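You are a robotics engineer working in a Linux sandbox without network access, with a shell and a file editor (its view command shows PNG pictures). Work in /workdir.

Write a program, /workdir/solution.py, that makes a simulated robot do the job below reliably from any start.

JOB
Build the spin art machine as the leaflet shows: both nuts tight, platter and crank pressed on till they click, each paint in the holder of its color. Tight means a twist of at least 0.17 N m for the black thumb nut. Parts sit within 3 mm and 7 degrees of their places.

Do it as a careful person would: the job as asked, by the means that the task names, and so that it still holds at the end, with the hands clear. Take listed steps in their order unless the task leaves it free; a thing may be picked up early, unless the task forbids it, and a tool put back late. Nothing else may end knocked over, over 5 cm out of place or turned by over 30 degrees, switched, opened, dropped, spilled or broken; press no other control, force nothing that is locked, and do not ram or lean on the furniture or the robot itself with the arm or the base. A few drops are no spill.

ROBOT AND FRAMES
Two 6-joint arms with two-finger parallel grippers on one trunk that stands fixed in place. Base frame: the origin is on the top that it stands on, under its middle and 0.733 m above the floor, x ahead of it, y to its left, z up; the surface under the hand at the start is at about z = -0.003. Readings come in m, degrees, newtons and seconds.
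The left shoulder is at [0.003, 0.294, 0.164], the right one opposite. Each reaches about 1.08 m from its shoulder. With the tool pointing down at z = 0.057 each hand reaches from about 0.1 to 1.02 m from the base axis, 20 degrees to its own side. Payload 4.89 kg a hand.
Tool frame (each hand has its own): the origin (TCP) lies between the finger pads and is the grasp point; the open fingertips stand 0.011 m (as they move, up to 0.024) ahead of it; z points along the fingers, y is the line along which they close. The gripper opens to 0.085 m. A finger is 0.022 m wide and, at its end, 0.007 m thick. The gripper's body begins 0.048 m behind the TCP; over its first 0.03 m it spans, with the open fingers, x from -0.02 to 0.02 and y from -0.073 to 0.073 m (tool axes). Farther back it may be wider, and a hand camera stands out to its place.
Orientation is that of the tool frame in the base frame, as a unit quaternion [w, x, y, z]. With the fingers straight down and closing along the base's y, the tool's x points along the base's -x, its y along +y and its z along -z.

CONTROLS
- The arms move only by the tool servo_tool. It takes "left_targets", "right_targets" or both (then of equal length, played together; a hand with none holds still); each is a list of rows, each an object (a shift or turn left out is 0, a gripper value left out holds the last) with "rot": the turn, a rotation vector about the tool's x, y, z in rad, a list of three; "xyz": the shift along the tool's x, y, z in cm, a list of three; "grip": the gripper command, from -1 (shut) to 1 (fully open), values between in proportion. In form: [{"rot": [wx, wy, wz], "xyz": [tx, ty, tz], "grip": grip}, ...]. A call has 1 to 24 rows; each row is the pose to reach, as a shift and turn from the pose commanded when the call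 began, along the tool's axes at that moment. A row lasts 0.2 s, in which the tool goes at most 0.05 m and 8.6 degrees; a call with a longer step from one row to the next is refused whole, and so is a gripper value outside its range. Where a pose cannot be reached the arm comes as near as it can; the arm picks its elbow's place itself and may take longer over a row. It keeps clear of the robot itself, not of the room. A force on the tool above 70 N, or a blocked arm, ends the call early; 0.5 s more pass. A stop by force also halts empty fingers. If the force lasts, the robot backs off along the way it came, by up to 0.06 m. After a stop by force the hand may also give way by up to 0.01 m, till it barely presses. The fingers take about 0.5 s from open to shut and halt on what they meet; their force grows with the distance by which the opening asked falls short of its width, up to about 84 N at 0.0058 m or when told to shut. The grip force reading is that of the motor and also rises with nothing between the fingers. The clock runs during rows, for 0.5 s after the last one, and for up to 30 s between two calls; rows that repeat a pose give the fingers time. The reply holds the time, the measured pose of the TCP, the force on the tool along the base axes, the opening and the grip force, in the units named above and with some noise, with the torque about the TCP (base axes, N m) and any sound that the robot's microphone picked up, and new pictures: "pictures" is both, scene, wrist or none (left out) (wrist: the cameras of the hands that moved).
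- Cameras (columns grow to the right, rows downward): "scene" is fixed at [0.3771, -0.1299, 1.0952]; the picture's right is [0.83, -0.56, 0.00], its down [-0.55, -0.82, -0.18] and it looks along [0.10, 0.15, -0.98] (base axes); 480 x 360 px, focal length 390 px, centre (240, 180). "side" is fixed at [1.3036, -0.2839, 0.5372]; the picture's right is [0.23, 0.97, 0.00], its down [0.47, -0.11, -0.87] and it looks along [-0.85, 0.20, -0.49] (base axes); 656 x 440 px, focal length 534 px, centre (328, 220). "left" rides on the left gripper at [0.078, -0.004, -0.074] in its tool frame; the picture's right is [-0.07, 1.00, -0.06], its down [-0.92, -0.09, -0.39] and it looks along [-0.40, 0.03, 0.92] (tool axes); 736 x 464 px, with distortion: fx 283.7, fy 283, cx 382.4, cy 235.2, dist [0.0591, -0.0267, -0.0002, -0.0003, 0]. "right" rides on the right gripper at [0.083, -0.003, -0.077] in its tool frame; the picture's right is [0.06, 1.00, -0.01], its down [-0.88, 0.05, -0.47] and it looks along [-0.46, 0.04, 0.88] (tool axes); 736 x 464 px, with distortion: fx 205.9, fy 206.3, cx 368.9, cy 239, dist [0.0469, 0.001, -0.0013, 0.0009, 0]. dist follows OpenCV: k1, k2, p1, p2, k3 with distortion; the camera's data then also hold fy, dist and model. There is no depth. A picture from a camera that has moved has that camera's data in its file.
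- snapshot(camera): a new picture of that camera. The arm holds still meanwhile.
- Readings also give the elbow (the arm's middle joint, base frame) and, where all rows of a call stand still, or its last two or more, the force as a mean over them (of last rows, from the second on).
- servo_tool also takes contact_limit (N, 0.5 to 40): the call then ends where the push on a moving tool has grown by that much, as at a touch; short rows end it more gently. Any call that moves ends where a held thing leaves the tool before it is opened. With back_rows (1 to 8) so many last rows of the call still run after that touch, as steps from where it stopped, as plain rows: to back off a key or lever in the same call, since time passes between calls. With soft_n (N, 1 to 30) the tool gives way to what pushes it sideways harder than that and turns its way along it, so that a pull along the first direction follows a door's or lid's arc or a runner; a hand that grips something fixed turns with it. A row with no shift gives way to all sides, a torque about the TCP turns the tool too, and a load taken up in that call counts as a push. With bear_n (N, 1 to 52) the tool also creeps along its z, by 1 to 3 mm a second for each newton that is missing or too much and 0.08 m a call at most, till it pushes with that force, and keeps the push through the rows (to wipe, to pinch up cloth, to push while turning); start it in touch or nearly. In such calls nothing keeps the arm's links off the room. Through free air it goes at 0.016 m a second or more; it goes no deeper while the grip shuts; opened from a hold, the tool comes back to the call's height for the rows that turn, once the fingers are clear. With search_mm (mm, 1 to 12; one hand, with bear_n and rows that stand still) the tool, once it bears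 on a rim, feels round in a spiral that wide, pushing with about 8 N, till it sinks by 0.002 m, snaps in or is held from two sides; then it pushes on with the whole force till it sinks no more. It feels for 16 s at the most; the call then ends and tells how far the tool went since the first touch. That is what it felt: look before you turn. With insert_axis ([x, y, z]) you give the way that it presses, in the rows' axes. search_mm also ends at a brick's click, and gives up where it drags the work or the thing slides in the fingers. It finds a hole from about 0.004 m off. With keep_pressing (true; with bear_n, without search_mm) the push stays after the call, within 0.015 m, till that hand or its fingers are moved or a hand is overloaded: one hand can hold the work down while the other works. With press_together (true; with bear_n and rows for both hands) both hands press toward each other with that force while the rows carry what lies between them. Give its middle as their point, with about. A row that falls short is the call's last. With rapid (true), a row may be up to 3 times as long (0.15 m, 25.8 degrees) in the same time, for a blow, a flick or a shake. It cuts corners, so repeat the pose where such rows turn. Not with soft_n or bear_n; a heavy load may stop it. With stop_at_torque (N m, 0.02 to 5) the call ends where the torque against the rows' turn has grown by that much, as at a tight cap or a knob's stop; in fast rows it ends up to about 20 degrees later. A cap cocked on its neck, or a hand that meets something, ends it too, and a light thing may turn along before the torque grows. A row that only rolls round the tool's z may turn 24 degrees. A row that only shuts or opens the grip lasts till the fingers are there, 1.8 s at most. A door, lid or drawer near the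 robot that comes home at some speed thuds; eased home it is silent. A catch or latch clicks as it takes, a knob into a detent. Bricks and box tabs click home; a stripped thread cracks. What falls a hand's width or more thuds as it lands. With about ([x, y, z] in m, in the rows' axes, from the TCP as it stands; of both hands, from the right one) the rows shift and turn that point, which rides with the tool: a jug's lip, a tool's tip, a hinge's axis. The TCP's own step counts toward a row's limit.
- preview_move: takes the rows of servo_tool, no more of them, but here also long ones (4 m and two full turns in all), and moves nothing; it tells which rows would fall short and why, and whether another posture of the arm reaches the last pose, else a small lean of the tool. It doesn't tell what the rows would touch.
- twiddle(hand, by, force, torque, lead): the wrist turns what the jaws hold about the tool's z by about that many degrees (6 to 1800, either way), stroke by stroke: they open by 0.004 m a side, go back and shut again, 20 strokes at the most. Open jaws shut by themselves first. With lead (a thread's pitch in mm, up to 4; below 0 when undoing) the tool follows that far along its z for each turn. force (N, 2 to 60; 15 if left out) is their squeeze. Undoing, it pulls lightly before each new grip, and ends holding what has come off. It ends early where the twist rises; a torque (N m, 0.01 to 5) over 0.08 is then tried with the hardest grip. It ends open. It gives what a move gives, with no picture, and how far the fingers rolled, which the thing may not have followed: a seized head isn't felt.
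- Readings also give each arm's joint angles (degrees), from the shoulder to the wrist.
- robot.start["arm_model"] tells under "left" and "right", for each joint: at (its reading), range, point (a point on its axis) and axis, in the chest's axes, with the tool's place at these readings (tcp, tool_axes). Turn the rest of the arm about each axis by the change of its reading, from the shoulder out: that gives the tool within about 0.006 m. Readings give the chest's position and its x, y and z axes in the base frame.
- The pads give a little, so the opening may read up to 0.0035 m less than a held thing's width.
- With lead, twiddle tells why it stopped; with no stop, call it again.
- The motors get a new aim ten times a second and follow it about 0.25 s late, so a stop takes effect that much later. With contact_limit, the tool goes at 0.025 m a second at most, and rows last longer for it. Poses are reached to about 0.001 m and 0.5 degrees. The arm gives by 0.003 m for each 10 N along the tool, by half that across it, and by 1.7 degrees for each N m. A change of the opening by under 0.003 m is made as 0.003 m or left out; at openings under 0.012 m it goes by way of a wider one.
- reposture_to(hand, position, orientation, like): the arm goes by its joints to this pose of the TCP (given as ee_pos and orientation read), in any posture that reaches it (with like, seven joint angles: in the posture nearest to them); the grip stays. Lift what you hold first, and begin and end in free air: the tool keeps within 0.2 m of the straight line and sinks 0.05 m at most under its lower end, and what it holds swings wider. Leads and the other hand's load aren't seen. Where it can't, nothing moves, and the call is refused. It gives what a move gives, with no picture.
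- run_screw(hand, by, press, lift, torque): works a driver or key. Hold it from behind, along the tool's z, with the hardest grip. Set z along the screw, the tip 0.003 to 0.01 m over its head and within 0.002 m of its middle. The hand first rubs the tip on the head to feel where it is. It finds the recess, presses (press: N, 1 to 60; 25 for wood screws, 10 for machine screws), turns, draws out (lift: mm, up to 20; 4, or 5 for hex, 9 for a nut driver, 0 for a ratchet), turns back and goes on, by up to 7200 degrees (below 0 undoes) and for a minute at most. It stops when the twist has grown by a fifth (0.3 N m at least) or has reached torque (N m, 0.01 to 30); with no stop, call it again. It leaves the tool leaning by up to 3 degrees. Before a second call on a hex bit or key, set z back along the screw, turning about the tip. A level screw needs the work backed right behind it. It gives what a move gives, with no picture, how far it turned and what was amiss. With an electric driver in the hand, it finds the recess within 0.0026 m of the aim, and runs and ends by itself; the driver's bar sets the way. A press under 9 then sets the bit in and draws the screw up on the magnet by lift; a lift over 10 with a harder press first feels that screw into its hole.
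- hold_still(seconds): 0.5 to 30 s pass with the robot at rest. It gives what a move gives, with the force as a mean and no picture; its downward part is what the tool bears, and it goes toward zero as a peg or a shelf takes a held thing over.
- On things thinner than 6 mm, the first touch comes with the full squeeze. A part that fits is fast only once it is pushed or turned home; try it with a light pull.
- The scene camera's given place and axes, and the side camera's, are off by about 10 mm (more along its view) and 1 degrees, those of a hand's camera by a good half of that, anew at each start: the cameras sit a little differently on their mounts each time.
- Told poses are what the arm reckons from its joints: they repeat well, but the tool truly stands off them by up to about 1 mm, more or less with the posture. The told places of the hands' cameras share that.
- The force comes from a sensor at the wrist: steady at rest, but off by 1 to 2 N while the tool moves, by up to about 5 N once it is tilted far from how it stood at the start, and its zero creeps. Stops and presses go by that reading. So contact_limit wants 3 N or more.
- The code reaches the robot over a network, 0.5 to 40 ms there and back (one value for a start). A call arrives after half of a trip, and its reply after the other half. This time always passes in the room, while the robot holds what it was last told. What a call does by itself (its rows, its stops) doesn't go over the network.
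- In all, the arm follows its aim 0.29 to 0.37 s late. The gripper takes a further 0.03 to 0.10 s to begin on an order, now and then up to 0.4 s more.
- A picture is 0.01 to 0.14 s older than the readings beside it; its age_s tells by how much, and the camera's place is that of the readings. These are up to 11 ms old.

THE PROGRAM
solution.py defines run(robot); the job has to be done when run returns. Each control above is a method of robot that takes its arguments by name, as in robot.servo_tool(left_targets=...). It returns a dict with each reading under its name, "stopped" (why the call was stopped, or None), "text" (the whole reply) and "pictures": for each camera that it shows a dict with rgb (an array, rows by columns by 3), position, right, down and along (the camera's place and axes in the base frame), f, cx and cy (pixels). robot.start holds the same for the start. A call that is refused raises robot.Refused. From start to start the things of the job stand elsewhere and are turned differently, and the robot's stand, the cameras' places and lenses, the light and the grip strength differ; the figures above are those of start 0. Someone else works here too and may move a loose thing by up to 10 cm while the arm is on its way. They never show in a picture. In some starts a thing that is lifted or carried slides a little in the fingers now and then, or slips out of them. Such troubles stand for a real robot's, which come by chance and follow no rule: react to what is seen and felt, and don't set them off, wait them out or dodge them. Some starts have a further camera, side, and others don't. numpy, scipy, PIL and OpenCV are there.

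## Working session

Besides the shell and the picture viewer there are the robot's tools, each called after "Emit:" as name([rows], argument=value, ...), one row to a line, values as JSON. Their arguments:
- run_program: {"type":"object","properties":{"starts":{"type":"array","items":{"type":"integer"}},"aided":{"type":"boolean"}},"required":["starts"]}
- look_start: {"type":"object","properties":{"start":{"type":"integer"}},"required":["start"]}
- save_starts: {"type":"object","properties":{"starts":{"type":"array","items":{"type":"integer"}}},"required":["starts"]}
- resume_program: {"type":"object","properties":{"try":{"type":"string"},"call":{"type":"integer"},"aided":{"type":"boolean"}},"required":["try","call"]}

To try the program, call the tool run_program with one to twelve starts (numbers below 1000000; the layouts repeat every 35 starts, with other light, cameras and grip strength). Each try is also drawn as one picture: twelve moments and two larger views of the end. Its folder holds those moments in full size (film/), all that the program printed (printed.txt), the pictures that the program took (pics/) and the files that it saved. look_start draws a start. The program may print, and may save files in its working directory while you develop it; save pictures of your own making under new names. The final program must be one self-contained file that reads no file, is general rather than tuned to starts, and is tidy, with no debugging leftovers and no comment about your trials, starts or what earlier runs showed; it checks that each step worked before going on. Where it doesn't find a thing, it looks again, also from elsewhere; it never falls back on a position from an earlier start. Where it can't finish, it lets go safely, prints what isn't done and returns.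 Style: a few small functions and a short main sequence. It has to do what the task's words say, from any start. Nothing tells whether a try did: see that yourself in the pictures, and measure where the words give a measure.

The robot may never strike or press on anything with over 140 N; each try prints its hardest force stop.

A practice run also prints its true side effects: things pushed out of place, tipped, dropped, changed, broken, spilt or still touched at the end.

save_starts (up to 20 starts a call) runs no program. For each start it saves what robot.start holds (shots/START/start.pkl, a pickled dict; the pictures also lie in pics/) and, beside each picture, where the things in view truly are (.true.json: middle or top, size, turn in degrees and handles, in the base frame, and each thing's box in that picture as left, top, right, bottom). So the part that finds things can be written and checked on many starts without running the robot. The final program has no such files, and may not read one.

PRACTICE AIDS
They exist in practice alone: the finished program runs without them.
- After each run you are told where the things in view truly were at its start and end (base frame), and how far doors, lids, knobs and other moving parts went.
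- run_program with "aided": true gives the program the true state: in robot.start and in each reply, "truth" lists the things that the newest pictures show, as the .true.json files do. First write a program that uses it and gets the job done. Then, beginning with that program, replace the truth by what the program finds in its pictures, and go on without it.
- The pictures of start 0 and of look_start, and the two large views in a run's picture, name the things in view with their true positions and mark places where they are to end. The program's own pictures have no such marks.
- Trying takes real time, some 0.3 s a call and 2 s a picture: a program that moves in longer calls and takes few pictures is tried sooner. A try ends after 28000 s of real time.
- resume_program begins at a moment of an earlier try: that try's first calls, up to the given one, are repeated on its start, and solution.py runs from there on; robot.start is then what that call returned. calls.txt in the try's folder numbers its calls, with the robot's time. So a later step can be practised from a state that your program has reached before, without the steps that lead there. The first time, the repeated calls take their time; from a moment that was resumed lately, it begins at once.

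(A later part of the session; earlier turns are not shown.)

```bash
cd /workdir/dev; cat src/e_bench.py
```

```text
# ---------------------------------------------------------------- the bench

CALIBRATING = (0.02, 0.02, 0.01, 0.002, 0.002, 0.1, 0.04, 0.008, 0.008, 0.012, 0.015, 0.015, 0.015)
LEANS = [-Z] + [-(turn(Z, way) @ turn(Y, by))[:3, 2] for by in (14, 27, 40) for way in range(0, 360, 30)]
ALL_ROUND = -135, -45, 45, 135
SURE, LIKELY = 0.5, 0.36


def coolness(view):
    return np.log((view.image[..., 2] + 8) / (view.image[..., 0] + 8))


def paleness(view):
    return np.log(view.image[..., 1] + 8) - coolness(view) / 2


def levelled(body):
    return body.at(pose(body.position) @ turn(Z, heading(body.frame[:3, 0])))


def prop_of(leaflet):
    return Body("leaflet", LEAFLET_PROP, leaflet.frame @ inverse(LEAFLET_LEAN), margin=0.01)


def fit_base(base, far, near, slack):
    """Fits the plate's outline, then tells its ends apart by what stands on it."""
    plate = replace(base, shape=BASE[:1])
    for views in far or near, far + near:
        plate = fit(plate, views, (12, 10, 8, 6, 4, 3), slack)
    ways = [replace(plate, shape=BASE[1:], frame=turned_about(plate.frame, turn(Z, by), plate.middle))
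            for by in (0, 180)]
    base = replace(max(ways, key=lambda way: support(way, near)), shape=BASE)
    return levelled(fit(base, far + near, (6, 5, 4, 3, 2, 2), slack))


class Bench:
    """The arms and all that is known of the workplace. Fitted parts are kept in the base's frame."""

    def __init__(self, robot):
        self.arms = [Arm(robot, side) for side in ("left", "right")]
        self.base = Body("base", BASE, shift(z=0.022), 0.96 * MM, 0.0015)
        self.board = Body("work board", BOARD, shift(z=0.008), margin=0.0015)
        self.leaflet = self.leaflet_home = Body("leaflet", LEAFLET, LEAFLET_LEAN, margin=0.014)
        self.loose, self.fitted, self.false_leads = {}, {}, []
        self.seats = {name: part.seat for name, part in PARTS.items()}
        self.random = np.random.default_rng(0)

    def machine(self):
        return [self.base] + [body.at(self.base.frame @ body.frame) for body in self.fitted.values()]

    def things(self, but=None):
        return self.machine() + [self.leaflet] + [body for body in self.loose.values() if body.name != but]

    def ground(self):
        return [self.board, replace(self.board, name="table", shape=TABLE)]

    def obstacles(self, arm):
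        room = [*self.ground(), prop_of(self.leaflet), Body("trunk", TRUNK, margin=0.02)]
        return room + self.things() + [hand_model(other.rest, WIDE) for other in self.arms if other is not arm]

    def park(self, arm):
        if norm(arm.tool[:3, 3] - arm.rest[:3, 3]) > 0.02:
            arm.travel(arm.rest, self.obstacles(arm))

    def go(self, arm, goal, gap=None):
        for other in self.arms:
            if other is not arm:
                self.park(other)
        arm.travel(goal, self.obstacles(arm), gap)

    def inspect(self, point, distance, arms=None, rolls=(-110, 0, 110), pointing=-Z):
        """Pictures of a point from all round, by whichever free arm gets there best."""
        choices = [(10 * norm(point[:2] - arm.hub[:2]) + 10 * norm(lean - pointing), (arm, lean))
                   for arm in arms or self.arms for lean in LEANS]
        c, (arm, lean) = cheapest(choices, lambda choice: max(choice[0].crowding(
            choice[0].rolled(point - distance * choice[1], choice[1], roll), self.obstacles(choice[0]), WIDE, 0.01)
            for roll in np.linspace(rolls[0], rolls[-1], 5)))
        log('inspect', point.round(3), arm.side, 'cost %.0f' % c, lean.round(2))  #D
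        rolls, views = sorted(rolls, reverse=bool(arm.roll(arm.tool) > 0)), []
        self.go(arm, arm.rolled(point - distance * lean, lean, np.clip(arm.roll(arm.tool), min(rolls), max(rolls))),
                None if arm.load else WIDE)
        for roll in rolls:
            arm.spin(roll)
            views.append(arm.look())
        return views

    def look_from_above(self):
        """First pictures, from above anything that may stand on the table."""
        views = []
        for arm in sorted(self.arms, key=lambda a: -a.sign * a.tool[1, 3]):
            arm.move(shift(z=0.42 - arm.tool[2, 3]) @ arm.tool, WIDE)
            arm.move(arm.rolled(np.array([0.36, -arm.sign * 0.18, 0.42]) + self.random.normal(0, 0.005, 3), -Z, 0))
        for arm, roll in itertools.product(self.arms, ALL_ROUND):
            arm.spin(roll + self.random.uniform(-15, 15))
            views.append(arm.look())
        return views

    def find_leaflet(self, views):
        behind = -self.base.frame[:3, 1] * np.sign(self.base.frame[:3, 1] @ self.base.position)
        sheet = scan(views, coolness, self.leaflet.at(shift(z=self.base.position[2] - 0.027) @ LEAFLET_LEAN),
                     self.base.position + 0.27 * behind, heading(behind) - 90 + np.arange(-30, 31, 2))
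        self.leaflet = self.leaflet_home = fit(sheet, views, (12, 10, 8, 6, 4, 3), LEVEL, prop_of(sheet).frame)
        for arm in self.arms:
            rests = [(-out / 5, arm.rolled(arm.hub + apply(turn(Z, -arm.sign * out), (0.27, arm.sign * 0.134, 0.39)),
                                           -Z, 0)) for out in range(-25, 26, 5)]
            arm.rest = cheapest(rests, lambda rest: 5 * arm.crowding(rest, self.obstacles(arm)))[1]

    def calibrate(self, arm, far):
        """Finds the camera's true mount, and the base's pose and size, from shifted and tilted views of the base."""
        out = unit((self.base.position - arm.hub) * (1, 1, 0))
        near = [view for x in (-80, 80) for view in self.inspect(self.base.point(x, -20), 0.17, [arm])]
        for way in -75, 75:
            near += self.inspect(self.base.point(y=-20), 0.16, [arm], (-55, 55), apply(turn(Z, way), 0.5 * out) - Z)
        base = fit_base(self.base, [view for view in far if view.arm is arm], near, CALIBRATING)
        log('calibrated', arm.side, (arm.mount * 1e3).round(), base.point(y=-20).round(4), '%.4f' % (base.scale * 1e3), '%.2f' % support(base, near))  #D
        if support(base, near) < LIKELY:
            arm.mount = np.zeros(6)
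            raise Trouble(f"the {arm.side} camera does not make out the base")
        self.base = base
        return near

    def find_board(self, views):
        level = shift(z=self.base.point(z=-PLATE)[2])
        mat = scan(views, coolness, replace(self.board, shape=MAT, frame=level), self.base.position, range(0, 180, 2))
        views = [view.without(self.things()) for view in views]
        mat = fit(mat, views, (8, 6, 4, 2), (0.02, 0.02, 0, 0, 0, 0.1))
        self.board = replace(mat, shape=BOARD)
        points = mat.to_world(self.random.uniform(-1, 1, (400, 3)) * (400, 150, 0))
        for arm in self.arms:
            arm.grey = np.median(np.concatenate([sample(view.image, view.project(points))[view.shows(points)]
                                                 for view in views if view.arm is arm]), 0)

    def match_holders(self, views):
        """Gives each paint the holder of its colour."""
        for name in (name for name in PARTS if "paint" in name):
            tints = [PARTS[name].colour(view) * view.clear for view in views]
            rims = {x: self.base.to_world(at_height(14 * circle(np.arange(12)) + (x, HOLDER_Y), 14)) for x in HOLDER_X}
            shown = {x: sum(sample(tint, view.project(rim)).sum() for view, tint in zip(views, tints))
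                     for x, rim in rims.items()}
            log('holder', name, {x: round(v) for x, v in shown.items()})  #D
            self.seats[name] = max(shown, key=shown.get), HOLDER_Y, 0

    def look_over_ends(self, middle):
        ends = sorted((middle + along * self.base.frame[:3, 0] for along in (-0.3, 0.3)), key=lambda end: end[1])
        return [view for arm, end in zip(self.arms[::-1], ends) for view in self.inspect(end, 0.3, [arm], ALL_ROUND)]

    def get_to_know(self):
        """Finds the base, the leaflet, the board and the parts, and calibrates both cameras."""
        views = self.look_from_above()
        self.base = scan(views, paleness, self.base.at(shift(z=self.base.position[2])), 0.5 * X, range(0, 180, 2))
        self.find_leaflet(views)
        views += [view for arm in self.arms for view in self.calibrate(arm, views)]
        views += self.look_over_ends(self.base.point(y=-20) + 0.04 * unit(self.base.position))
        for view in views:
            view.mask_hand()
        self.find_leaflet(views)
        self.find_board(views)
        self.match_holders(views)
        log('board', self.board.position.round(4), heading(self.board.frame[:3, 0]).round(1), 'leaflet', (self.leaflet.frame @ inverse(LEAFLET_LEAN))[:2, 3].round(3), heading(self.leaflet.frame[:3, 0]).round())  #D
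        self.take_stock(views)

    def take_stock(self, views):
        """Notes where each loose part lies; each nut is named for the post that it is nearer to."""
        self.loose = {}
        for name in PARTS:
            if name not in self.fitted:
                self.seek(name, views, self.board.position, 0.6, 0)
        nuts = [name for name in self.loose if "nut" in name]
        for name, nut in zip(nuts, sorted((self.loose[n] for n in nuts), key=lambda n: self.base.to_model(n.middle)[0])):
            self.loose[name] = replace(nut, name=name)

    def seek(self, name, views, near, radius, effort):
        """Looks for a part in the pictures and notes the best find. Tells how sure it is."""
        part, others, best = PARTS[name], self.things(but=name), (0.0, None)
        body, level = Body(name, part.shape, scale=self.base.scale), self.board.position[2]
        allowed = (norm(GROUND - near[:2], axis=-1) < radius)
        allowed &= self.board.distance(np.dstack([GROUND, np.full(allowed.shape, level)])) < 0.2
        for lead in [spot for whose, spot in self.false_leads if whose == name and not effort]:
            allowed &= norm(GROUND - lead[:2], axis=-1) > 0.02
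        covers = [replace(b, shape=BASE[1:]) if b is self.base else b for b in others]
        views = [view.without(covers) for view in views]
        size = min(0.09, np.ptp(body.points(), axis=0).mean())
        for spot in patches(views, [part.colour(view) for view in views], level + 0.01, size, allowed)[:7]:
            seeing = sorted(views, key=lambda view: norm((view.eye - spot) * (1, 1, 0.5)) - view.shows([spot])[0])[:3]
            best = top([best, self.recognise(body, spot, seeing, effort)])[0]
            log('  seek', name, spot[:2].round(3), '%.2f' % best[0], best[1] and (best[1].middle.round(4), round(tilt(best[1].frame))))  #D
            if best[0] > SURE:
                break
        if best[0] > (LIKELY if effort else 0.15):
            self.loose[name] = best[1]
        return best[0]

    def recognise(self, body, spot, views, effort):
        colour, level = PARTS[body.name].colour, self.board.position[2]
        if body.shape is BRIDGE:
            body = fit(scan(views, colour, body.at(shift(z=level)), spot, range(0, 180, 3), 0), views,
                       (10, 8, 6, 4, 3, 2))
            body = fit(levelled(body), views, (2, 2), LEVEL) if tilt(body.frame) < 2 else body
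            return rating(body, views, [colour(view) for view in views]), body
        heights = np.arange(0, 0.08, 0.005) if self.base.distance(spot) < 0.005 else np.array([-0.012, -0.006, 0])
        return Finder(body, colour, spot, level + heights, views, self.ground() + self.machine()).best(effort)

    def locate(self, name):
        """Looks closely where the part was last seen, and over the whole table if it is not there."""
        for attempt in range(6):
            if name not in self.loose:
                middle = self.board.point(*self.random.uniform(-50, 50, 2))
                self.take_stock(self.inspect(middle, 0.3, None, ALL_ROUND) + self.look_over_ends(middle))
            if name not in self.loose:
                self.false_leads = []
                continue
            last = self.loose[name]
            spot = np.r_[last.middle[:2], max(last.points()[:, 2].min(), self.board.position[2])]
            views = self.inspect(spot, 0.085 + 0.5 * np.ptp(last.points(), axis=0).max() + 0.01 * attempt)
            del self.loose[name]
            self.seek(name, views, spot, 0.15, 1 + attempt)
            if name not in self.loose:
                self.false_leads.append((name, spot))
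            elif norm(self.loose[name].middle[:2] - spot[:2]) < 0.03:
                return self.loose[name]
        raise Trouble(f"the {name} is not to be found")

    def seat(self, name):
        return self.base.frame @ pose(np.multiply(self.seats[name], self.base.scale))

    def confirm(self, name, arm=None):
        """Looks whether a part sits on its seat, and notes it as fitted or as loose."""
        body = self.loose.pop(name, None) or self.fitted.pop(name).at(self.seat(name))
        views = self.inspect(body.middle, 0.11 + 0.4 * np.ptp(body.points(), axis=0).max(), arm and [arm], (-70, 70))
        yaw = heading((inverse(self.base.frame) @ body.frame)[:3, 0])
        self.loose[name] = body
        self.track_base(views[0].arm, [view.without([body]) for view in views])
        ideal = body.at(shift(z=PARTS[name].stands_off * MM) @ self.seat(name) @ turn(Z, yaw))
        body = fit(ideal, views, slack=(0.01, 0.01, 0.01, 0, 0, 0.2))
        off = (body.position - ideal.position) / MM
        sureness = rating(body, views, [PARTS[name].colour(view) for view in views])
        log('  confirm %.2f' % sureness, off.round(1), view=views[0], bodies=[body, self.base])  #D
        if sureness < 0.25 or norm(off[:2]) > 2.5 or off[2] > 3:
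            raise Trouble(f"the {name} is not on its seat")
        self.fitted[name] = self.loose.pop(name).at(inverse(self.base.frame) @ ideal.frame)

    def track_base(self, arm, views):
        """Follows the base, which slides easily, in close pictures; looks for it anew if it has gone far."""
        views = [view.without(self.machine()[1:] + ([arm.held] if arm.load else [])) for view in views]
        base = fit(self.base, views, (8, 5, 3, 2, 2), LEVEL)
        log('  base moved', ((base.position - self.base.position) / MM).round(1), '%.2f deg sup %.2f' % (angle_between(base.frame, self.base.frame), support(base, views)), view=views[0], bodies=[base])  #D
        if support(base, views) > LIKELY:
            self.base = base
            return True
        self.refind_base(arm)
        return False

    def refind_base(self, arm):
        views = self.inspect(self.base.point(y=-20), 0.28, [arm], ALL_ROUND)
        base = scan(views, paleness, self.base.at(shift(z=self.base.position[2])), self.base.position, range(0, 180, 2))
        self.base = fit_base(base, [], views, LEVEL)
```

```bash
cd /workdir/dev; cat src/f_job.py; cat prelude.py; cat build.py; cat lg; cat ed.py
```

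```text
# ---------------------------------------------------------------- taking and setting down

PITCHES = [0] + [sign * by for by in (12, 24, 35, 45, 54, 62, 75, 90, 110, 135) for sign in (1, -1)]
APPROACH, PLAY, TOUCH = 0.04, 0.01, 6
IN_HAND = (0.002, 0.002, 0.004, 0.05, 0.15, 0.05)


def holds(body, grip):
    """The tool's poses on a grip, each with its pitch against the part's axis and a price for being off centre."""
    first, reach = heading(body.frame[2]) * (grip.step < 180), tip_reach(grip.width * body.scale)
    for yaw, pitch in itertools.product(first + np.arange(0, 360, grip.step), PITCHES):
        for inset in (4, 7.5, 11, 14) if pitch else (11,):
            height = grip.z * body.scale + inset * MM * abs(np.sin(np.radians(pitch)))
            crossing = shift(x=grip.x * body.scale) @ turn(Z, yaw) @ shift(y=grip.aside * body.scale, z=height)
            back = shift(x=np.sign(pitch) * (11 - inset) * MM, z=0.004 * (abs(pitch) > 62) - reach)
            yield body.frame @ crossing @ DOWN @ turn(Y, pitch) @ back, pitch, abs(inset - max(4, 11 - abs(pitch) / 8)) / 8


def can_fit(part, grip, pitch):
    return grip is part.grips[0] and abs(pitch) <= 45


def plan_seat(bench, arm, load, gap):
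    """The price of the best turn at which this arm can put a part that it holds so on its seat, and that turn."""
    obstacles = [body for body in bench.obstacles(arm) if body.name != load.name]
    tools = {yaw: bench.seat(load.name) @ turn(Z, yaw) @ inverse(load.frame) for yaw in PARTS[load.name].turns}
    middle = bench.base.point(y=-40)
    return cheapest([(abs(arm.roll(tool)) / 400 - 4 * (middle - tool[:3, 3]) @ tool[:3, 0] + 1, yaw)
                     for yaw, tool in tools.items()],
                    lambda yaw: 3 * sum(arm.crowding(shift(z=z) @ tools[yaw], obstacles, gap) for z in (0, 0.06)))


def plan_grasp(bench, body, ignoring=None):
    """The price of the best way to take a part, and its arm, tool pose, grip and pitch."""
    part, seat_prices, choices = PARTS[body.name], {}, []
    obstacles = {arm: [replace(b, margin=0) if b is body else b for b in bench.obstacles(arm) if b.name != ignoring]
                 for arm in bench.arms}
    for grip in part.grips:
        for tool, pitch, price in holds(body, grip):
            price += tilt(tool @ DOWN) / 50 + abs(pitch) / 25 + 8 * abs(tool[2, 1]) + bench.random.uniform(0, 0.3)
            price += 6 * (not can_fit(part, grip, pitch)) + 12 * (not -40 < pitch < 63)
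            choices += [(price + 10 * norm(tool[:2, 3] - arm.hub[:2]), (arm, tool, grip, pitch))
                        for arm in bench.arms if tilt(tool @ DOWN) < 63 and abs(tool[2, 1]) < 0.55]

    def surcharge(choice):
        arm, tool, grip, pitch = choice
        gap, load = grip.width * body.scale + PLAY, body.at(inverse(tool) @ body.frame)
        price = 3 * arm.crowding(tool, obstacles[arm], gap)
        if price > 30:
            return 3 * price
        if can_fit(part, grip, pitch):
            key = arm, pitch, len(part.turns) == 1 and load.frame[0, 0] > 0
            if key not in seat_prices:
                seat_prices[key] = min(7, plan_seat(bench, arm, load, gap)[0])
            price += seat_prices[key]
        return price + 3 * arm.crowding(tool @ shift(z=-APPROACH), obstacles[arm], gap)

    c, choice = cheapest(choices, surcharge)
    log('grasp', body.name, 'at', body.position.round(4), 'tilt %.0f' % tilt(body.frame), choice[0].side, 'cost %.1f' % c, 'pitch', choice[3], 'tooltilt %.0f' % tilt(choice[1] @ DOWN), 'gripz', choice[2].z, 'crowd %.1f' % choice[0].crowding(choice[1], obstacles[choice[0]], choice[2].width * body.scale + PLAY))  #D
    return c, choice


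def carry_leaflet(bench, goal):
    """Takes the leaflet by its top edge and stands it at the goal."""
    edge = [shift(x, 0.275, -0.001) @ turn(X, 90) @ turn(Z, flip) @ turn(Y, pitch) @ shift(z=-tip_reach(0))
            for x in (0, -0.09, 0.09, -0.185, 0.185) for flip in (0, 180) for pitch in range(-90, 91, 15)]
    room = {arm: [body for body in bench.obstacles(arm) if body.name != "leaflet"] for arm in bench.arms}
    choices = [(10 * abs(hold[0, 3]) - 30 * apply(bench.leaflet.frame @ hold, -HAND_LENGTH * Z)[0] + bench.random.random(), (arm, hold)) for arm in bench.arms for hold in edge]
    price, (arm, hold) = cheapest(choices, lambda choice: sum(
        choice[0].crowding(sheet.frame @ choice[1] @ shift(z=z), [sheet, prop_of(sheet), *room[choice[0]]], 0.05)
        for sheet in (bench.leaflet, goal) for z in (0, -APPROACH)))
    log('carry leaflet', arm.side, 'cost %.1f' % price, hold[0, 2:].round(2), 'by', (goal.middle - bench.leaflet.middle).round(3), round(angle_between(goal.frame, bench.leaflet.frame)))  #D
    if price > 100:
        raise Trouble("the leaflet is out of reach")
    start, end = bench.leaflet.frame @ hold, goal.frame @ hold
    bench.go(arm, start @ shift(z=-APPROACH), 0.05)
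    if arm.move(start, step=0.004, contact_limit=TOUCH):
        raise Trouble("the fingers met something on their way to the leaflet")
    arm.set_gap(0)
    log('  gap %.1f' % (arm.gap / MM), arm.read('wrist_force'))  #D
    arm.move(shift(z=0.006) @ start, step=0.002)
    arm.move(shift(z=0.006) @ end, step=0.004)
    log('  gap %.1f' % (arm.gap / MM), arm.read('wrist_force'))  #D
    arm.move(end, step=0.001, contact_limit=TOUCH)
    bench.leaflet = goal
    release(arm, 0.05)


def make_room(bench, body, tight_grasp):
    """Moves the leaflet, which stands in the upper arm's way to a part, as little as will do."""
    home, grasps = bench.leaflet_home, ((0, plan_grasp(bench, body, "leaflet")[1]), (6, tight_grasp))
    solids = [bench.board, *bench.loose.values(), Body("trunk", TRUNK)]
    solids += [Body("arm's foot", ARM_FOOT, pose(arm.hub * (1, 1, 0))) for arm in bench.arms]
    choices = [(extra + 100 * np.hypot(x, y) + abs(yaw) / 5,
                (grasp, home.at(shift(x, y) @ turned_about(home.frame, turn(Z, yaw), home.middle))))
               for x, y in itertools.product(np.arange(-0.22, 0.23, 0.02), repeat=2) for yaw in (0, -10, 10)
               for extra, grasp in grasps]

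    def surcharge(choice):
        (taker, tool, _, _), stand = choice[0], [choice[1], prop_of(choice[1])]
        price = sum(max(0, 0.006 - solid.distance(b.points()).min()) for solid in solids for b in stand) / MM
        if price > 15 or abs(bench.board.to_model(stand[0].middle)[0]) > 300:
            return 1000
        for poses in [(taker, tool)], *[[(arm, arm.rest)] for arm in bench.arms], *[
                [(arm, arm.rolled(bench.base.point(x, 0, 60), -Z, 0)) for arm in bench.arms] for x in (-POST_X, POST_X)]:
            price += min(arm.crowding(at, stand) for arm, at in poses)
        return price

    c, (_, goal) = cheapest(choices, surcharge)
    log('make room cost %.1f' % c)  #D
    carry_leaflet(bench, goal)


def pick(bench, name):
    """Takes a loose part. Gives the arm, and whether the part can go to its seat as it is held."""
    part, body = PARTS[name], bench.locate(name)
    price, grasp = plan_grasp(bench, body)
    arm, tool, grip, pitch = grasp
    if arm.crowding(tool, [bench.leaflet]) > 6:
        make_room(bench, body, grasp)
        arm, tool, grip, pitch = plan_grasp(bench, body)[1]
    width = grip.width * body.scale
    bench.go(arm, tool @ shift(z=-APPROACH), width + PLAY)
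    view = arm.look()
    seen = fit(body, [view], (3, 2, 2), (0.001, 0.001))
    log('  before grasp %.2f' % rating(seen, [view], [part.colour(view)]), ((seen.position - body.position) / MM).round(1), view=view, bodies=[body])  #D
    if rating(seen, [view], [part.colour(view)]) < 0.25 or norm(seen.position - body.position) > 0.003:
        raise Trouble(f"the {name} has moved")
    if arm.move(tool, step=0.004, contact_limit=TOUCH):
        raise Trouble(f"the fingers met something on their way to the {name}")
    arm.set_gap(width - 0.0025 if part.soft else 0)
    log('  gap %.1f of %.1f' % (arm.gap / MM, width / MM), arm.read('gripper_force'), arm.read('wrist_force'))  #D
    if not max(0.0015, width - 0.0045) < arm.gap < width + 0.0025:
        raise Trouble(f"the fingers missed the {name}")
    arm.load = bench.loose.pop(name).at(inverse(tool) @ body.frame)
    arm.load_seen = None
    watch_load(arm)
    arm.move(shift(z=0.03) @ tool, step=0.01)
    return arm, can_fit(part, grip, pitch) and plan_seat(bench, arm, arm.load, width + PLAY)[0] < 7


def watch_load(arm):
    """Takes a picture and follows the held part, which may slide or turn between the pads."""
    view, before = arm.look(), arm.load_seen or arm.load
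    tint = PARTS[before.name].colour(view)
    fits = []
    for drop, pitch in itertools.product((0, 0.004, 0.008, -0.004), (0, -10, 10)):
        body = before.at(shift(z=-drop) @ arm.tool @ turned_about(before.frame, turn(Y, pitch), 0.015 * Z))
        body = fit(body, [view], slack=IN_HAND, about=arm.tool)
        fits.append((rating(body, [view], [tint]) - 0.08 * bool(fits), body))
        if fits[0][0] > SURE or not arm.load_seen:
            break
    sureness, body = top(fits)[0]
    seen = body.at(inverse(arm.tool) @ body.frame)
    slide = shift(z=-0.015) @ seen.frame @ inverse(before.frame) @ shift(z=0.015)
    log('  load %.2f/%.2f' % (fits[0][0], sureness), (slide[:3, 3] / MM).round(1), np.degrees(rotvec(slide)).round(1), 'gap %.1f' % (arm.gap / MM), view=view, bodies=[body])  #D
    if sureness < 0.2:
        raise Trouble(f"the {before.name} does not sit right in the fingers")
    if not arm.load_seen:
        arm.load_seen = seen
    elif norm(view.project(body.points()) - view.project(apply(arm.tool, before.points())), axis=1).mean() > 1.5:
        log('  SLID')  #D
        arm.load, arm.load_seen = arm.load.at(seen.frame @ inverse(before.frame) @ arm.load.frame), seen
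    return view


def release(arm, by=PLAY):
    """Opens the fingers a little and draws them back."""
    arm.load = None
    arm.set_gap(arm.gap + by)
    arm.move(arm.tool @ shift(z=-APPROACH), step=0.01)


def set_down(bench, arm):
    """Puts the held part on a free spot of the board: upright if the hold allows it, else lying."""
    load, obstacles, choices = arm.load, bench.obstacles(arm), []
    things = [body for body in bench.things()]
    spots = bench.board.to_world(at_height(bench.random.uniform(-1, 1, (600, 2)) * (370, 115), 0))
    room = np.min([body.distance(spots) for body in things], 0).clip(0, 0.12)
    prices = 10 * norm(spots - bench.base.position, axis=1) - 100 * room
    for tip in 0, 90, -90:
        rest = pose(rotation=load.frame[:3, :3].T) @ turn(Y, tip) @ pose(rotation=load.frame[:3, :3])
        rest = pose(-np.r_[load.at(rest).middle[:2], load.at(rest).points()[:, 2].min()]) @ rest
        lean = tilt(rest @ inverse(load.frame) @ DOWN)
        choices += [(prices[i] + 30 * bool(tip) + 100 * (lean > 66), pose(spots[i]) @ turn(Z, yaw) @ rest)
                    for i in np.argsort(prices)[:60:3] for yaw in range(0, 360, 20)]

    def surcharge(frame):
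        tool, points = frame @ inverse(load.frame), load.at(frame).points()
        again = arm.rolled(load.at(frame).middle + 0.03 * Z, -unit(Z + frame[:3, 2]), 0)
        price = sum(max(0, 0.03 - body.distance(points).min()) for body in things)
        price += bench.board.distance(at_height(points[:, :2], bench.board.position[2])).max()
        return price / MM + 3 * arm.crowding(tool, obstacles, arm.gap + PLAY) + min(20, arm.crowding(again, obstacles))

    c, frame = cheapest(choices, surcharge)
    tool = frame @ inverse(load.frame)
    log('set down', load.name, frame[:3, 3].round(3), 'cost %.1f tilt %.0f tooltilt %.0f' % (c, tilt(frame), tilt(tool @ DOWN)))  #D
    bench.go(arm, shift(z=0.025) @ tool)
    arm.move(shift(z=-0.001) @ tool, step=0.002, contact_limit=4)
    log('  at %.1f' % ((arm.tool[2, 3] - tool[2, 3]) / MM), arm.read('wrist_force'))  #D
    bench.loose[load.name] = load.at(frame)
    release(arm)


# ---------------------------------------------------------------- building

def insert(bench, arm):
    """Lowers the held part onto its seat; feels for the hole, or turns the teeth into mesh, where it is held up."""
    name, part = arm.load.name, PARTS[arm.load.name]
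    free, home = part.entry - part.seat[2], part.stands_off + 2

    def over(height):
        return shift(z=height * MM) @ bench.seat(name) @ turn(Z, yaw) @ inverse(arm.load.frame)

    def height():
        return (arm.held.position[2] - bench.seat(name)[2, 3]) / bench.base.scale

    for _ in range(3):
        yaw = plan_seat(bench, arm, arm.load, arm.gap + PLAY)[1]
        bench.go(arm, over(free + 22))
        if bench.track_base(arm, [watch_load(arm)]):
            arm.move(over(free + 5), step=0.01)
            if bench.track_base(arm, [watch_load(arm)]):
                break
    else:
        raise Trouble("the base is not to be made out")
    arm.move(over(free + 3), step=0.01)
    for attempt in range(5):
        arm.move(shift(z=(home - 3.5 - height()) * bench.base.scale) @ arm.tool, step=0.002, contact_limit=TOUCH)
        log('  lowered to %.1f' % height(), arm.read('wrist_force'), 'off', ((arm.held.position - bench.seat(name)[:3, 3]) / MM)[:2].round(1))  #D
        if height() < home:
            return
        down = (-arm.tool[2, :3]).tolist()
        if "gear" in name and height() < 14:
            turns = (1 + attempt / 2) * np.r_[0:9:1.5, 9:-9:-1.5, -9:1:3]
            arm.follow([turned_about(arm.tool, turn(Z, by), arm.held.position) for by in turns], bear_n=4)
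        else:
            arm.send([{}] * 2, bear_n=10, search_mm=3, insert_axis=down)
        log('  felt to %.1f' % height(), arm.reply['stopped'], 'off', ((arm.held.position - bench.seat(name)[:3, 3]) / MM)[:2].round(1))  #D
    raise Trouble(f"the {name} does not go down on its seat")


def place(bench, name):
    """Brings a part to its seat, by way of the board as often as it takes to hold it right."""
    for _ in range(5):
        arm, ready = pick(bench, name)
        if ready:
            arm.clicks = 0
            insert(bench, arm)
            bench.loose[name] = arm.held
            release(arm)
            return bench.confirm(name, arm)
        set_down(bench, arm)
    raise Trouble(f"the {name} cannot be held right")


def reach_over(bench, point, gap, rolls):
    """Brings the arm that suits best over a point, fingers down, with room at the first of the rolls that has it."""
    position = point + tip_reach(gap) * Z
    choices = [(10 * norm(point[:2] - arm.hub[:2]), (arm, span)) for arm in bench.arms for span in rolls]
    c, (arm, span) = cheapest(choices, lambda choice: max(choice[0].crowding(
        choice[0].rolled(position, -Z, roll), bench.obstacles(choice[0]), gap) for roll in choice[1]))
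    log('reach over', arm.side, 'cost %.1f' % c, span)  #D
    local = bench.base.to_model(position)
    for _ in range(3):
        bench.go(arm, arm.rolled(bench.base.to_world(local) + 0.03 * Z, -Z, span[0]), gap)
        if bench.track_base(arm, [arm.look()]):
            return arm, arm.rolled(bench.base.to_world(local), -Z, span[0])
    raise Trouble("the base is not to be made out")


def touch(bench, arm, tool):
    """Feels for a top with the shut fingers, near this pose. Gives its height in the base's model."""
    arm.move(shift(z=0.008) @ tool, 0, step=0.01)
    idle = arm.read("wrist_force")[2]
    arm.move(shift(z=-0.01) @ tool, step=0.001, contact_limit=4)
    give = 0.0003 * abs(arm.read("wrist_force")[2] - idle)
    return bench.base.to_model(apply(arm.tool, tip_reach(0) * Z))[2] + 0 * give


def press_home(bench, name):
    """Presses on the part's hub, harder and harder, till it clicks."""
    top_z = PARTS[name].seat[2] + max(piece.z1 for piece in PARTS[name].shape if not piece.x)
    arm, tool = reach_over(bench, bench.base.point(*PARTS[name].seat[:2], top_z + 1), 0,
                           [(roll,) for roll in (0, 45, -45, 90, -90)])
    before = touch(bench, arm, tool)
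    log('  top at %.2f' % (before - top_z), arm.read('wrist_force'), 'clicks', [a.clicks for a in bench.arms])  #D
    for force in 20, 35, 45, 52, 52:
        if not arm.clicks:
            arm.send([{}] * 8, bear_n=force)
            log('  pressed', force, arm.read('wrist_force'), arm.reply.get('heard'))  #D
    after = touch(bench, arm, tool)
    log('  top at %.2f' % (after - top_z), arm.read('wrist_force'))  #D
    arm.move(shift(z=0.04) @ tool, step=0.02)
    if not arm.clicks and before - after < 0.8:
        raise Trouble(f"the {name} has not clicked")


def hold_base(bench, worker, x):
    """The other hand presses on the bridge, away from the post at x, so that the base cannot turn."""
    arm = next(other for other in bench.arms if other is not worker)
    obstacles = bench.obstacles(arm)[:-1] + [worker.envelope()]
    choices = [(10 * norm(lean + Z) - 5 * share, arm.rolled(bench.base.point(-share * x, 0, BRIDGE_TOP + 8)
                                                            - tip_reach(0) * lean, lean, roll))
               for share in (0.66, 0.18) for lean in LEANS for roll in range(-150, 151, 30)]
    c, tool = cheapest(choices, lambda choice: arm.crowding(choice, obstacles, 0))
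    log('hold', arm.side, 'cost %.1f tilt %.0f' % (c, tilt(tool @ DOWN)))  #D
    arm.travel(shift(z=0.005) @ tool, obstacles, 0)
    if not arm.move(shift(z=-0.015) @ tool, step=0.002, contact_limit=12):
        raise Trouble("the holding hand finds no bridge")
    log('  holds with', arm.read('wrist_force'))  #D
    return arm, obstacles


def tighten(bench, name):
    """Runs a nut down its post till it takes the twist, while the other hand holds the machine."""
    x, _, seat_z = PARTS[name].seat
    arm, tool = reach_over(bench, bench.base.point(x, 0, seat_z + NUT[0].z1 + 6), 0, [(-75, 0, 75, 140, -140)])
    rise = touch(bench, arm, tool) - seat_z - NUT[0].z1
    log('  nut stands off %.2f' % rise)  #D
    arm.move(shift(z=0.012) @ tool, step=0.01)
    arm.set_gap(0.034)
    grip = shift(z=(rise - NUT[0].z1 - 1) * bench.base.scale + tip_reach(0.024) - tip_reach(0)) @ tool
    if rise < -3 or arm.move(grip, step=0.003, contact_limit=TOUCH):
        raise Trouble(f"the {name} is not on its post")
    holder, obstacles = hold_base(bench, arm, x)
    for _ in range(6):
        arm.reply = arm.robot.twiddle(hand=arm.side, by=1800, force=20, torque=0.25, lead=1)
        log('  twiddle', arm.reply.get('fingers rolled'), arm.reply.get('strokes'), arm.reply['stopped'], 'sunk %.1f' % ((grip[2, 3] - arm.tool[2, 3]) / MM), arm.reply.get('heard'), arm.reply[holder.side + '_wrist_force'])  #D
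        if arm.reply["stopped"]:
            break
    tight = "torque asked" in str(arm.reply["stopped"])
    arm.move(shift(z=0.012) @ tool, step=0.01)
    holder.move(holder.tool @ shift(z=-APPROACH), step=0.02)
    holder.travel(holder.rest, obstacles)
    arm.set_gap(0)
    rise = touch(bench, arm, tool) - seat_z - NUT[0].z1
    log('  nut stands off %.2f' % rise)  #D
    arm.move(shift(z=0.03) @ tool, step=0.02)
    if not tight or abs(rise) > 2:
        raise Trouble(f"the {name} is not tight")


def back_off(bench):
    """After a mishap: sets down what is held, and frees and lifts the fingers."""
    for arm in sorted(bench.arms, key=lambda a: bool(a.load)):
        if arm.load and arm.gap > 0.002:
            arm.move(shift(z=0.05) @ arm.tool, step=0.005)
            set_down(bench, arm)
        elif arm.load:
            bench.loose[arm.load.name] = arm.held.at(shift(z=bench.board.position[2] - arm.held.position[2]) @ arm.held.frame)
            release(arm)
        elif arm.tool[2, 3] < bench.base.position[2] + 0.12:
            release(arm)


def persist(bench, step, *arguments):
    """Tries a step till it works."""
    for attempt in range(7):
        try:
            if attempt:
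                back_off(bench)
            return step(bench, *arguments)
        except (Trouble, bench.arms[0].robot.Refused) as trouble:
            print(f"Trying again: {trouble}")
            log('TROUBLE', trouble, '|', [a.reply['text'][-200:] for a in bench.arms if a.reply['stopped'] or 'reach' in a.reply['text']])  #D
    raise Trouble("too many mishaps")


def assemble(bench, name, finish):
    if name in bench.fitted:
        bench.confirm(name)
    else:
        place(bench, name)
    if finish:
        finish(bench, name)


STEPS = {"purple gear": None, "green gear": None, "orange gear": None, "bridge": None,
         "first nut": tighten, "second nut": tighten, "splash guard": None, "crank": press_home, "platter": press_home,
         "red paint": None, "yellow paint": None, "blue paint": None}


def run(robot):
    bench, left_to_do = Bench(robot), list(STEPS)
    hook(robot, bench, left_to_do)  #D
    try:
        if not bench.loose:  #D
            persist(bench, Bench.get_to_know)  #U
        while left_to_do:
            log('=====', left_to_do[0], save=(bench, left_to_do))  #D
            persist(bench, assemble, left_to_do[0], STEPS[left_to_do[0]])
            left_to_do.pop(0)
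        if bench.leaflet is not bench.leaflet_home:
            persist(bench, carry_leaflet, bench.leaflet_home)
    except Trouble:
        with suppress(Trouble):
            persist(bench, back_off)
    for arm in bench.arms:
        with suppress(Trouble):
            persist(bench, Bench.park, arm)
    print(f"Not done: {', '.join(left_to_do)}." if left_to_do else "The spin art machine is built.")
import pickle, time, base64, traceback
DEV = dict(robot=None, n=0, t=0, calls=0, truth={})
def log(*a, view=None, bodies=(), save=None):
    tag = ''
    if view is not None:
        DEV['n'] += 1; tag = ' [o%03d]' % DEV['n']; k = 1.5
        im = cv2.resize(np.clip(view.image * 1.4, 0, 255).astype('u1'), None, fx=k, fy=k, interpolation=cv2.INTER_CUBIC)
        for b in bodies:
            for u in (visible_edges(view, b)[1] + .5) * k - .5: cv2.circle(im, (int(u[0] * 4), int(u[1] * 4)), 4, (255, 0, 255) if 'purple' not in b.name else (0, 255, 0), -1, shift=2)
        cv2.imwrite('o%03d.jpg' % DEV['n'], im[..., ::-1])
    if save:
        b, todo = save; pk = lambda o: (o.frame.tolist(), float(o.scale))
        st = dict(todo=todo, base=pk(b.base), board=pk(b.board), leaflet=pk(b.leaflet), leaflet_home=pk(b.leaflet_home), seats=b.seats, loose={k: pk(v) for k, v in b.loose.items()}, fitted={k: pk(v) for k, v in b.fitted.items()}, arms=[(x.mount.tolist(), x.grey.tolist(), x.rest.tolist()) for x in b.arms])
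        open('state%d.txt' % DEV['calls'], 'w').write(repr(st))
        if todo[0] == STOP: raise SystemExit
    with open('log.txt', 'a') as f: f.write('%4d %4.0f %s%s\n' % (DEV['calls'], DEV['t'], ' '.join(map(str, a)), tag))
class Spy:
    def __init__(s, r): s.r = r
    def __getattr__(s, k):
        f = getattr(s.r, k)
        if k in ('start', 'Refused'): return f
        def g(**kw):
            q = f(**kw); DEV['calls'] += 1; DEV['t'] = q.get('time_s') or DEV['t']
            if q.get('heard'): log('    heard', q['heard'])
            for t in q.get('truth') or []:
                if not any(w in t['name'] for w in 'gear nut guard crank platter dropper base leaflet board'.split()): continue
                key = (t['name'], tuple(t['centre']), t.get('tilt'), t.get('yaw'))
                if key not in DEV['truth']:
                    DEV['truth'][key] = 1; log('        T', *key)
            return q
        return g
def hook(robot, b, todo):
    for a in b.arms: a.robot = Spy(robot)
    if STATE:
        st = STATE; todo[:] = st['todo']; b.seats = st['seats']
        for k in 'base', 'board', 'leaflet', 'leaflet_home': setattr(b, k, replace(getattr(b, k), frame=np.array(st[k][0]), scale=st[k][1]))
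        if st['leaflet'] == st['leaflet_home']: b.leaflet = b.leaflet_home
        for k in 'loose', 'fitted': setattr(b, k, {n: Body(n, PARTS[n].shape, np.array(v[0]), v[1]) for n, v in st[k].items()})
        for a, v in zip(b.arms, st['arms']): a.mount, a.grey, a.rest = map(np.array, v)
import glob,sys,re
o=dict(a.split('=',1) for a in sys.argv[1:] if '=' in a)
s='\n\n\n'.join(open(f).read().strip('\n') for f in sorted(glob.glob('/workdir/dev/src/*.py')))+'\n'
if 'final' in sys.argv:
    L=[]
    for l in s.split('\n'):
        if l.endswith('#D'): continue
        if l.endswith('  #U'): l=l[4:-4]
        L.append(re.sub(r'^(\s+)c, ',r'\1_, ',l))
    s='\n'.join(L)
else:
    s+='\n\n'+open('/workdir/dev/prelude.py').read()+'STOP = %r\nSTATE = %s\n'%(o.get('stop'),open(o['state']).read() if 'state' in o else None)
compile(s,'s','exec');open(o.get('out','/workdir/solution.py'),'w').write(s);print(s.count('\n'),'lines')
#!/bin/bash
# lg run start from-pattern nlines [extra exclude]
grep -v "holder\|   up \|${5:-   T \|seek\|inspect}" /workdir/runs/$1_start$2/log.txt | sed -n "/$3/,\$p" | head -${4:-40} | sed 's/; the commanded pose is now the measured one//; s/  */ /g' | cut -c1-${W:-150}
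def sub(f,*pairs):
    f='/workdir/dev/src/'+[n for n in __import__('os').listdir('/workdir/dev/src') if n[0]==f][0];s=open(f).read()
    for a,b in zip(pairs[::2],pairs[1::2]):
        assert s.count(a)==1,(f,a,s.count(a))
        s=s.replace(a,b)
    open(f,'w').write(s)
```

```bash
cd /workdir; ls runs | tr '\n' ' '; echo; for s in 14 31 15; do echo == $s; grep -n "TROUBLE" runs/011_start$s/log.txt | cut -c1-330 | head -5; done; ls runs/011_start13 runs/011_start9; tail -5 runs/011_start13/log.txt | cut -c1-200; tail -3 runs/011_start13/printed.txt; tail -3 runs/011_start13/calls.txt | cut -c1-200
```

```text
003_start4 004_start4 005_start4 006_start4 007_start4 008_start4 009_start1 009_start3 009_start30 009_start32 010_start10 010_start12 010_start13 010_start19 010_start2 010_start21 010_start23 010_start28 010_start31 010_start34 010_start8 010_start9 011_start1 011_start12 011_start13 011_start14 011_start15 011_start16 011_start2 011_start22 011_start31 011_start4 011_start7 011_start9 
== 14
141: 195  337 TROUBLE the left arm was stopped: stopped in row 7 (left hand): the held thing left the tool; the commanded pose is now the measured one | ['sition: [-0.0003, 0.0001, 0.1641]\nchest axes: [[1.0, 0.0, 0.0], [0.0, 1.0, 0.0], [0.0, 0.0, 1.0]]\nstopped in row 7 (left hand): the held thing left the tool; the commanded p
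270: 340  888 TROUBLE the splash guard has moved | []
303: 389  973 TROUBLE the left arm was stopped: out of reach | ["bow: [-0.0822, -0.3878, 0.563]\nleft joints allow a turn about the tool's z of: [180.0, -160.0]\nchest position: [-0.0003, 0.0001, 0.1641]\nchest axes: [[1.0, 0.0, 0.0], [0.0, 1.0, 0.0], [0.0, 0.0, 1.0]]"]
309: 403 1006 TROUBLE the fingers met something on their way to the crank | ["0], [0.0, 1.0, 0.0], [0.0, 0.0, 1.0]]\nstopped in row 13 (right hand): the force on the tool changed by as much as was asked; the commanded pose now lies on the row's line, as far along as the tool got"]
317: 417 1040 TROUBLE the left arm was stopped: out of reach | ["lbow: [-0.0818, -0.3881, 0.5631]\nleft joints allow a turn about the tool's z of: [0.0, -160.0]\nchest position: [-0.0003, 0.0001, 0.1641]\nchest axes: [[1.0, 0.0, 0.0], [0.0, 1.0, 0.0], [0.0, 0.0, 1.0]]"]
== 31
341: 360  983 TROUBLE the right arm was stopped: out of reach | ["rt by 0.004 m and 0.0 degrees)\nright joints allow a turn about the tool's z of: [60.0, -280.0]\nchest position: [-0.0001, 0.0002, 0.1639]\nchest axes: [[1.0, 0.0, 0.0], [0.0, 1.0, 0.0], [0.0, 0.0, 1.0]]"]
342: 362  985 TROUBLE the right arm was stopped: out of reach | ["rt by 0.008 m and 0.0 degrees)\nright joints allow a turn about the tool's z of: [60.0, -280.0]\nchest position: [-0.0001, 0.0002, 0.1639]\nchest axes: [[1.0, 0.0, 0.0], [0.0, 1.0, 0.0], [0.0, 0.0, 1.0]]"]
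343: 364  987 TROUBLE the right arm was stopped: out of reach | ["rt by 0.008 m and 0.0 degrees)\nright joints allow a turn about the tool's z of: [60.0, -280.0]\nchest position: [-0.0001, 0.0002, 0.1639]\nchest axes: [[1.0, 0.0, 0.0], [0.0, 1.0, 0.0], [0.0, 0.0, 1.0]]"]
344: 366  989 TROUBLE the right arm was stopped: out of reach | ["rt by 0.008 m and 0.0 degrees)\nright joints allow a turn about the tool's z of: [60.0, -280.0]\nchest position: [-0.0001, 0.0002, 0.1639]\nchest axes: [[1.0, 0.0, 0.0], [0.0, 1.0, 0.0], [0.0, 0.0, 1.0]]"]
345: 368  991 TROUBLE the right arm was stopped: out of reach | ["rt by 0.008 m and 0.0 degrees)\nright joints allow a turn about the tool's z of: [60.0, -280.0]\nchest position: [-0.0001, 0.0002, 0.1639]\nchest axes: [[1.0, 0.0, 0.0], [0.0, 1.0, 0.0], [0.0, 0.0, 1.0]]"]
== 15
225: 288  655 TROUBLE the second nut is not on its seat | []
478: 471 1089 TROUBLE the second nut is not to be found | []
575: 539 1275 TROUBLE the right arm was stopped: out of reach | ["m; short by 0.015 m and 1.0 degrees)\nright joints allow a turn about the tool's z of: [60.0, -170.0]\nchest position: [-0.0, 0.0, 0.1639]\nchest axes: [[1.0, 0.0, 0.0], [0.0, 1.0, 0.0], [0.0, 0.0, 1.0]]"]
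577: 540 1277 TROUBLE the right arm was stopped: out of reach | ["m; short by 0.036 m and 2.0 degrees)\nright joints allow a turn about the tool's z of: [60.0, -170.0]\nchest position: [-0.0, 0.0, 0.1639]\nchest axes: [[1.0, 0.0, 0.0], [0.0, 1.0, 0.0], [0.0, 0.0, 1.0]]"]
579: 541 1279 TROUBLE the right arm was stopped: out of reach | ["m; short by 0.036 m and 2.0 degrees)\nright joints allow a turn about the tool's z of: [60.0, -170.0]\nchest position: [-0.0, 0.0, 0.1639]\nchest axes: [[1.0, 0.0, 0.0], [0.0, 1.0, 0.0], [0.0, 0.0, 1.0]]"]
runs/011_start13:
calls.txt
film
film.png
log.txt
pics
printed.txt
solution.py

runs/011_start9:
calls.txt
film
film.png
log.txt
pics
printed.txt
solution.py
  70   97 calibrated right [ -0.   6.   6.   4.  -1. -10.] [ 0.5058 -0.0564  0.021 ] 0.9871 0.58
  70   97 inspect [ 0.553 -0.361  0.023] right cost 5 [-0. -0. -1.]
  79  109 inspect [0.538 0.239 0.023] left cost 5 [-0. -0. -1.]
  89  126 holder red paint {-100.3: 158, -55.2: 0, -10.0: 0}
  89  126 holder yellow paint {-100.3: 0, -55.2: 141, -10.0: 0}
87 123.8 s snapshot
88 125.8 s servo_tool
89 125.8 s snapshot
```

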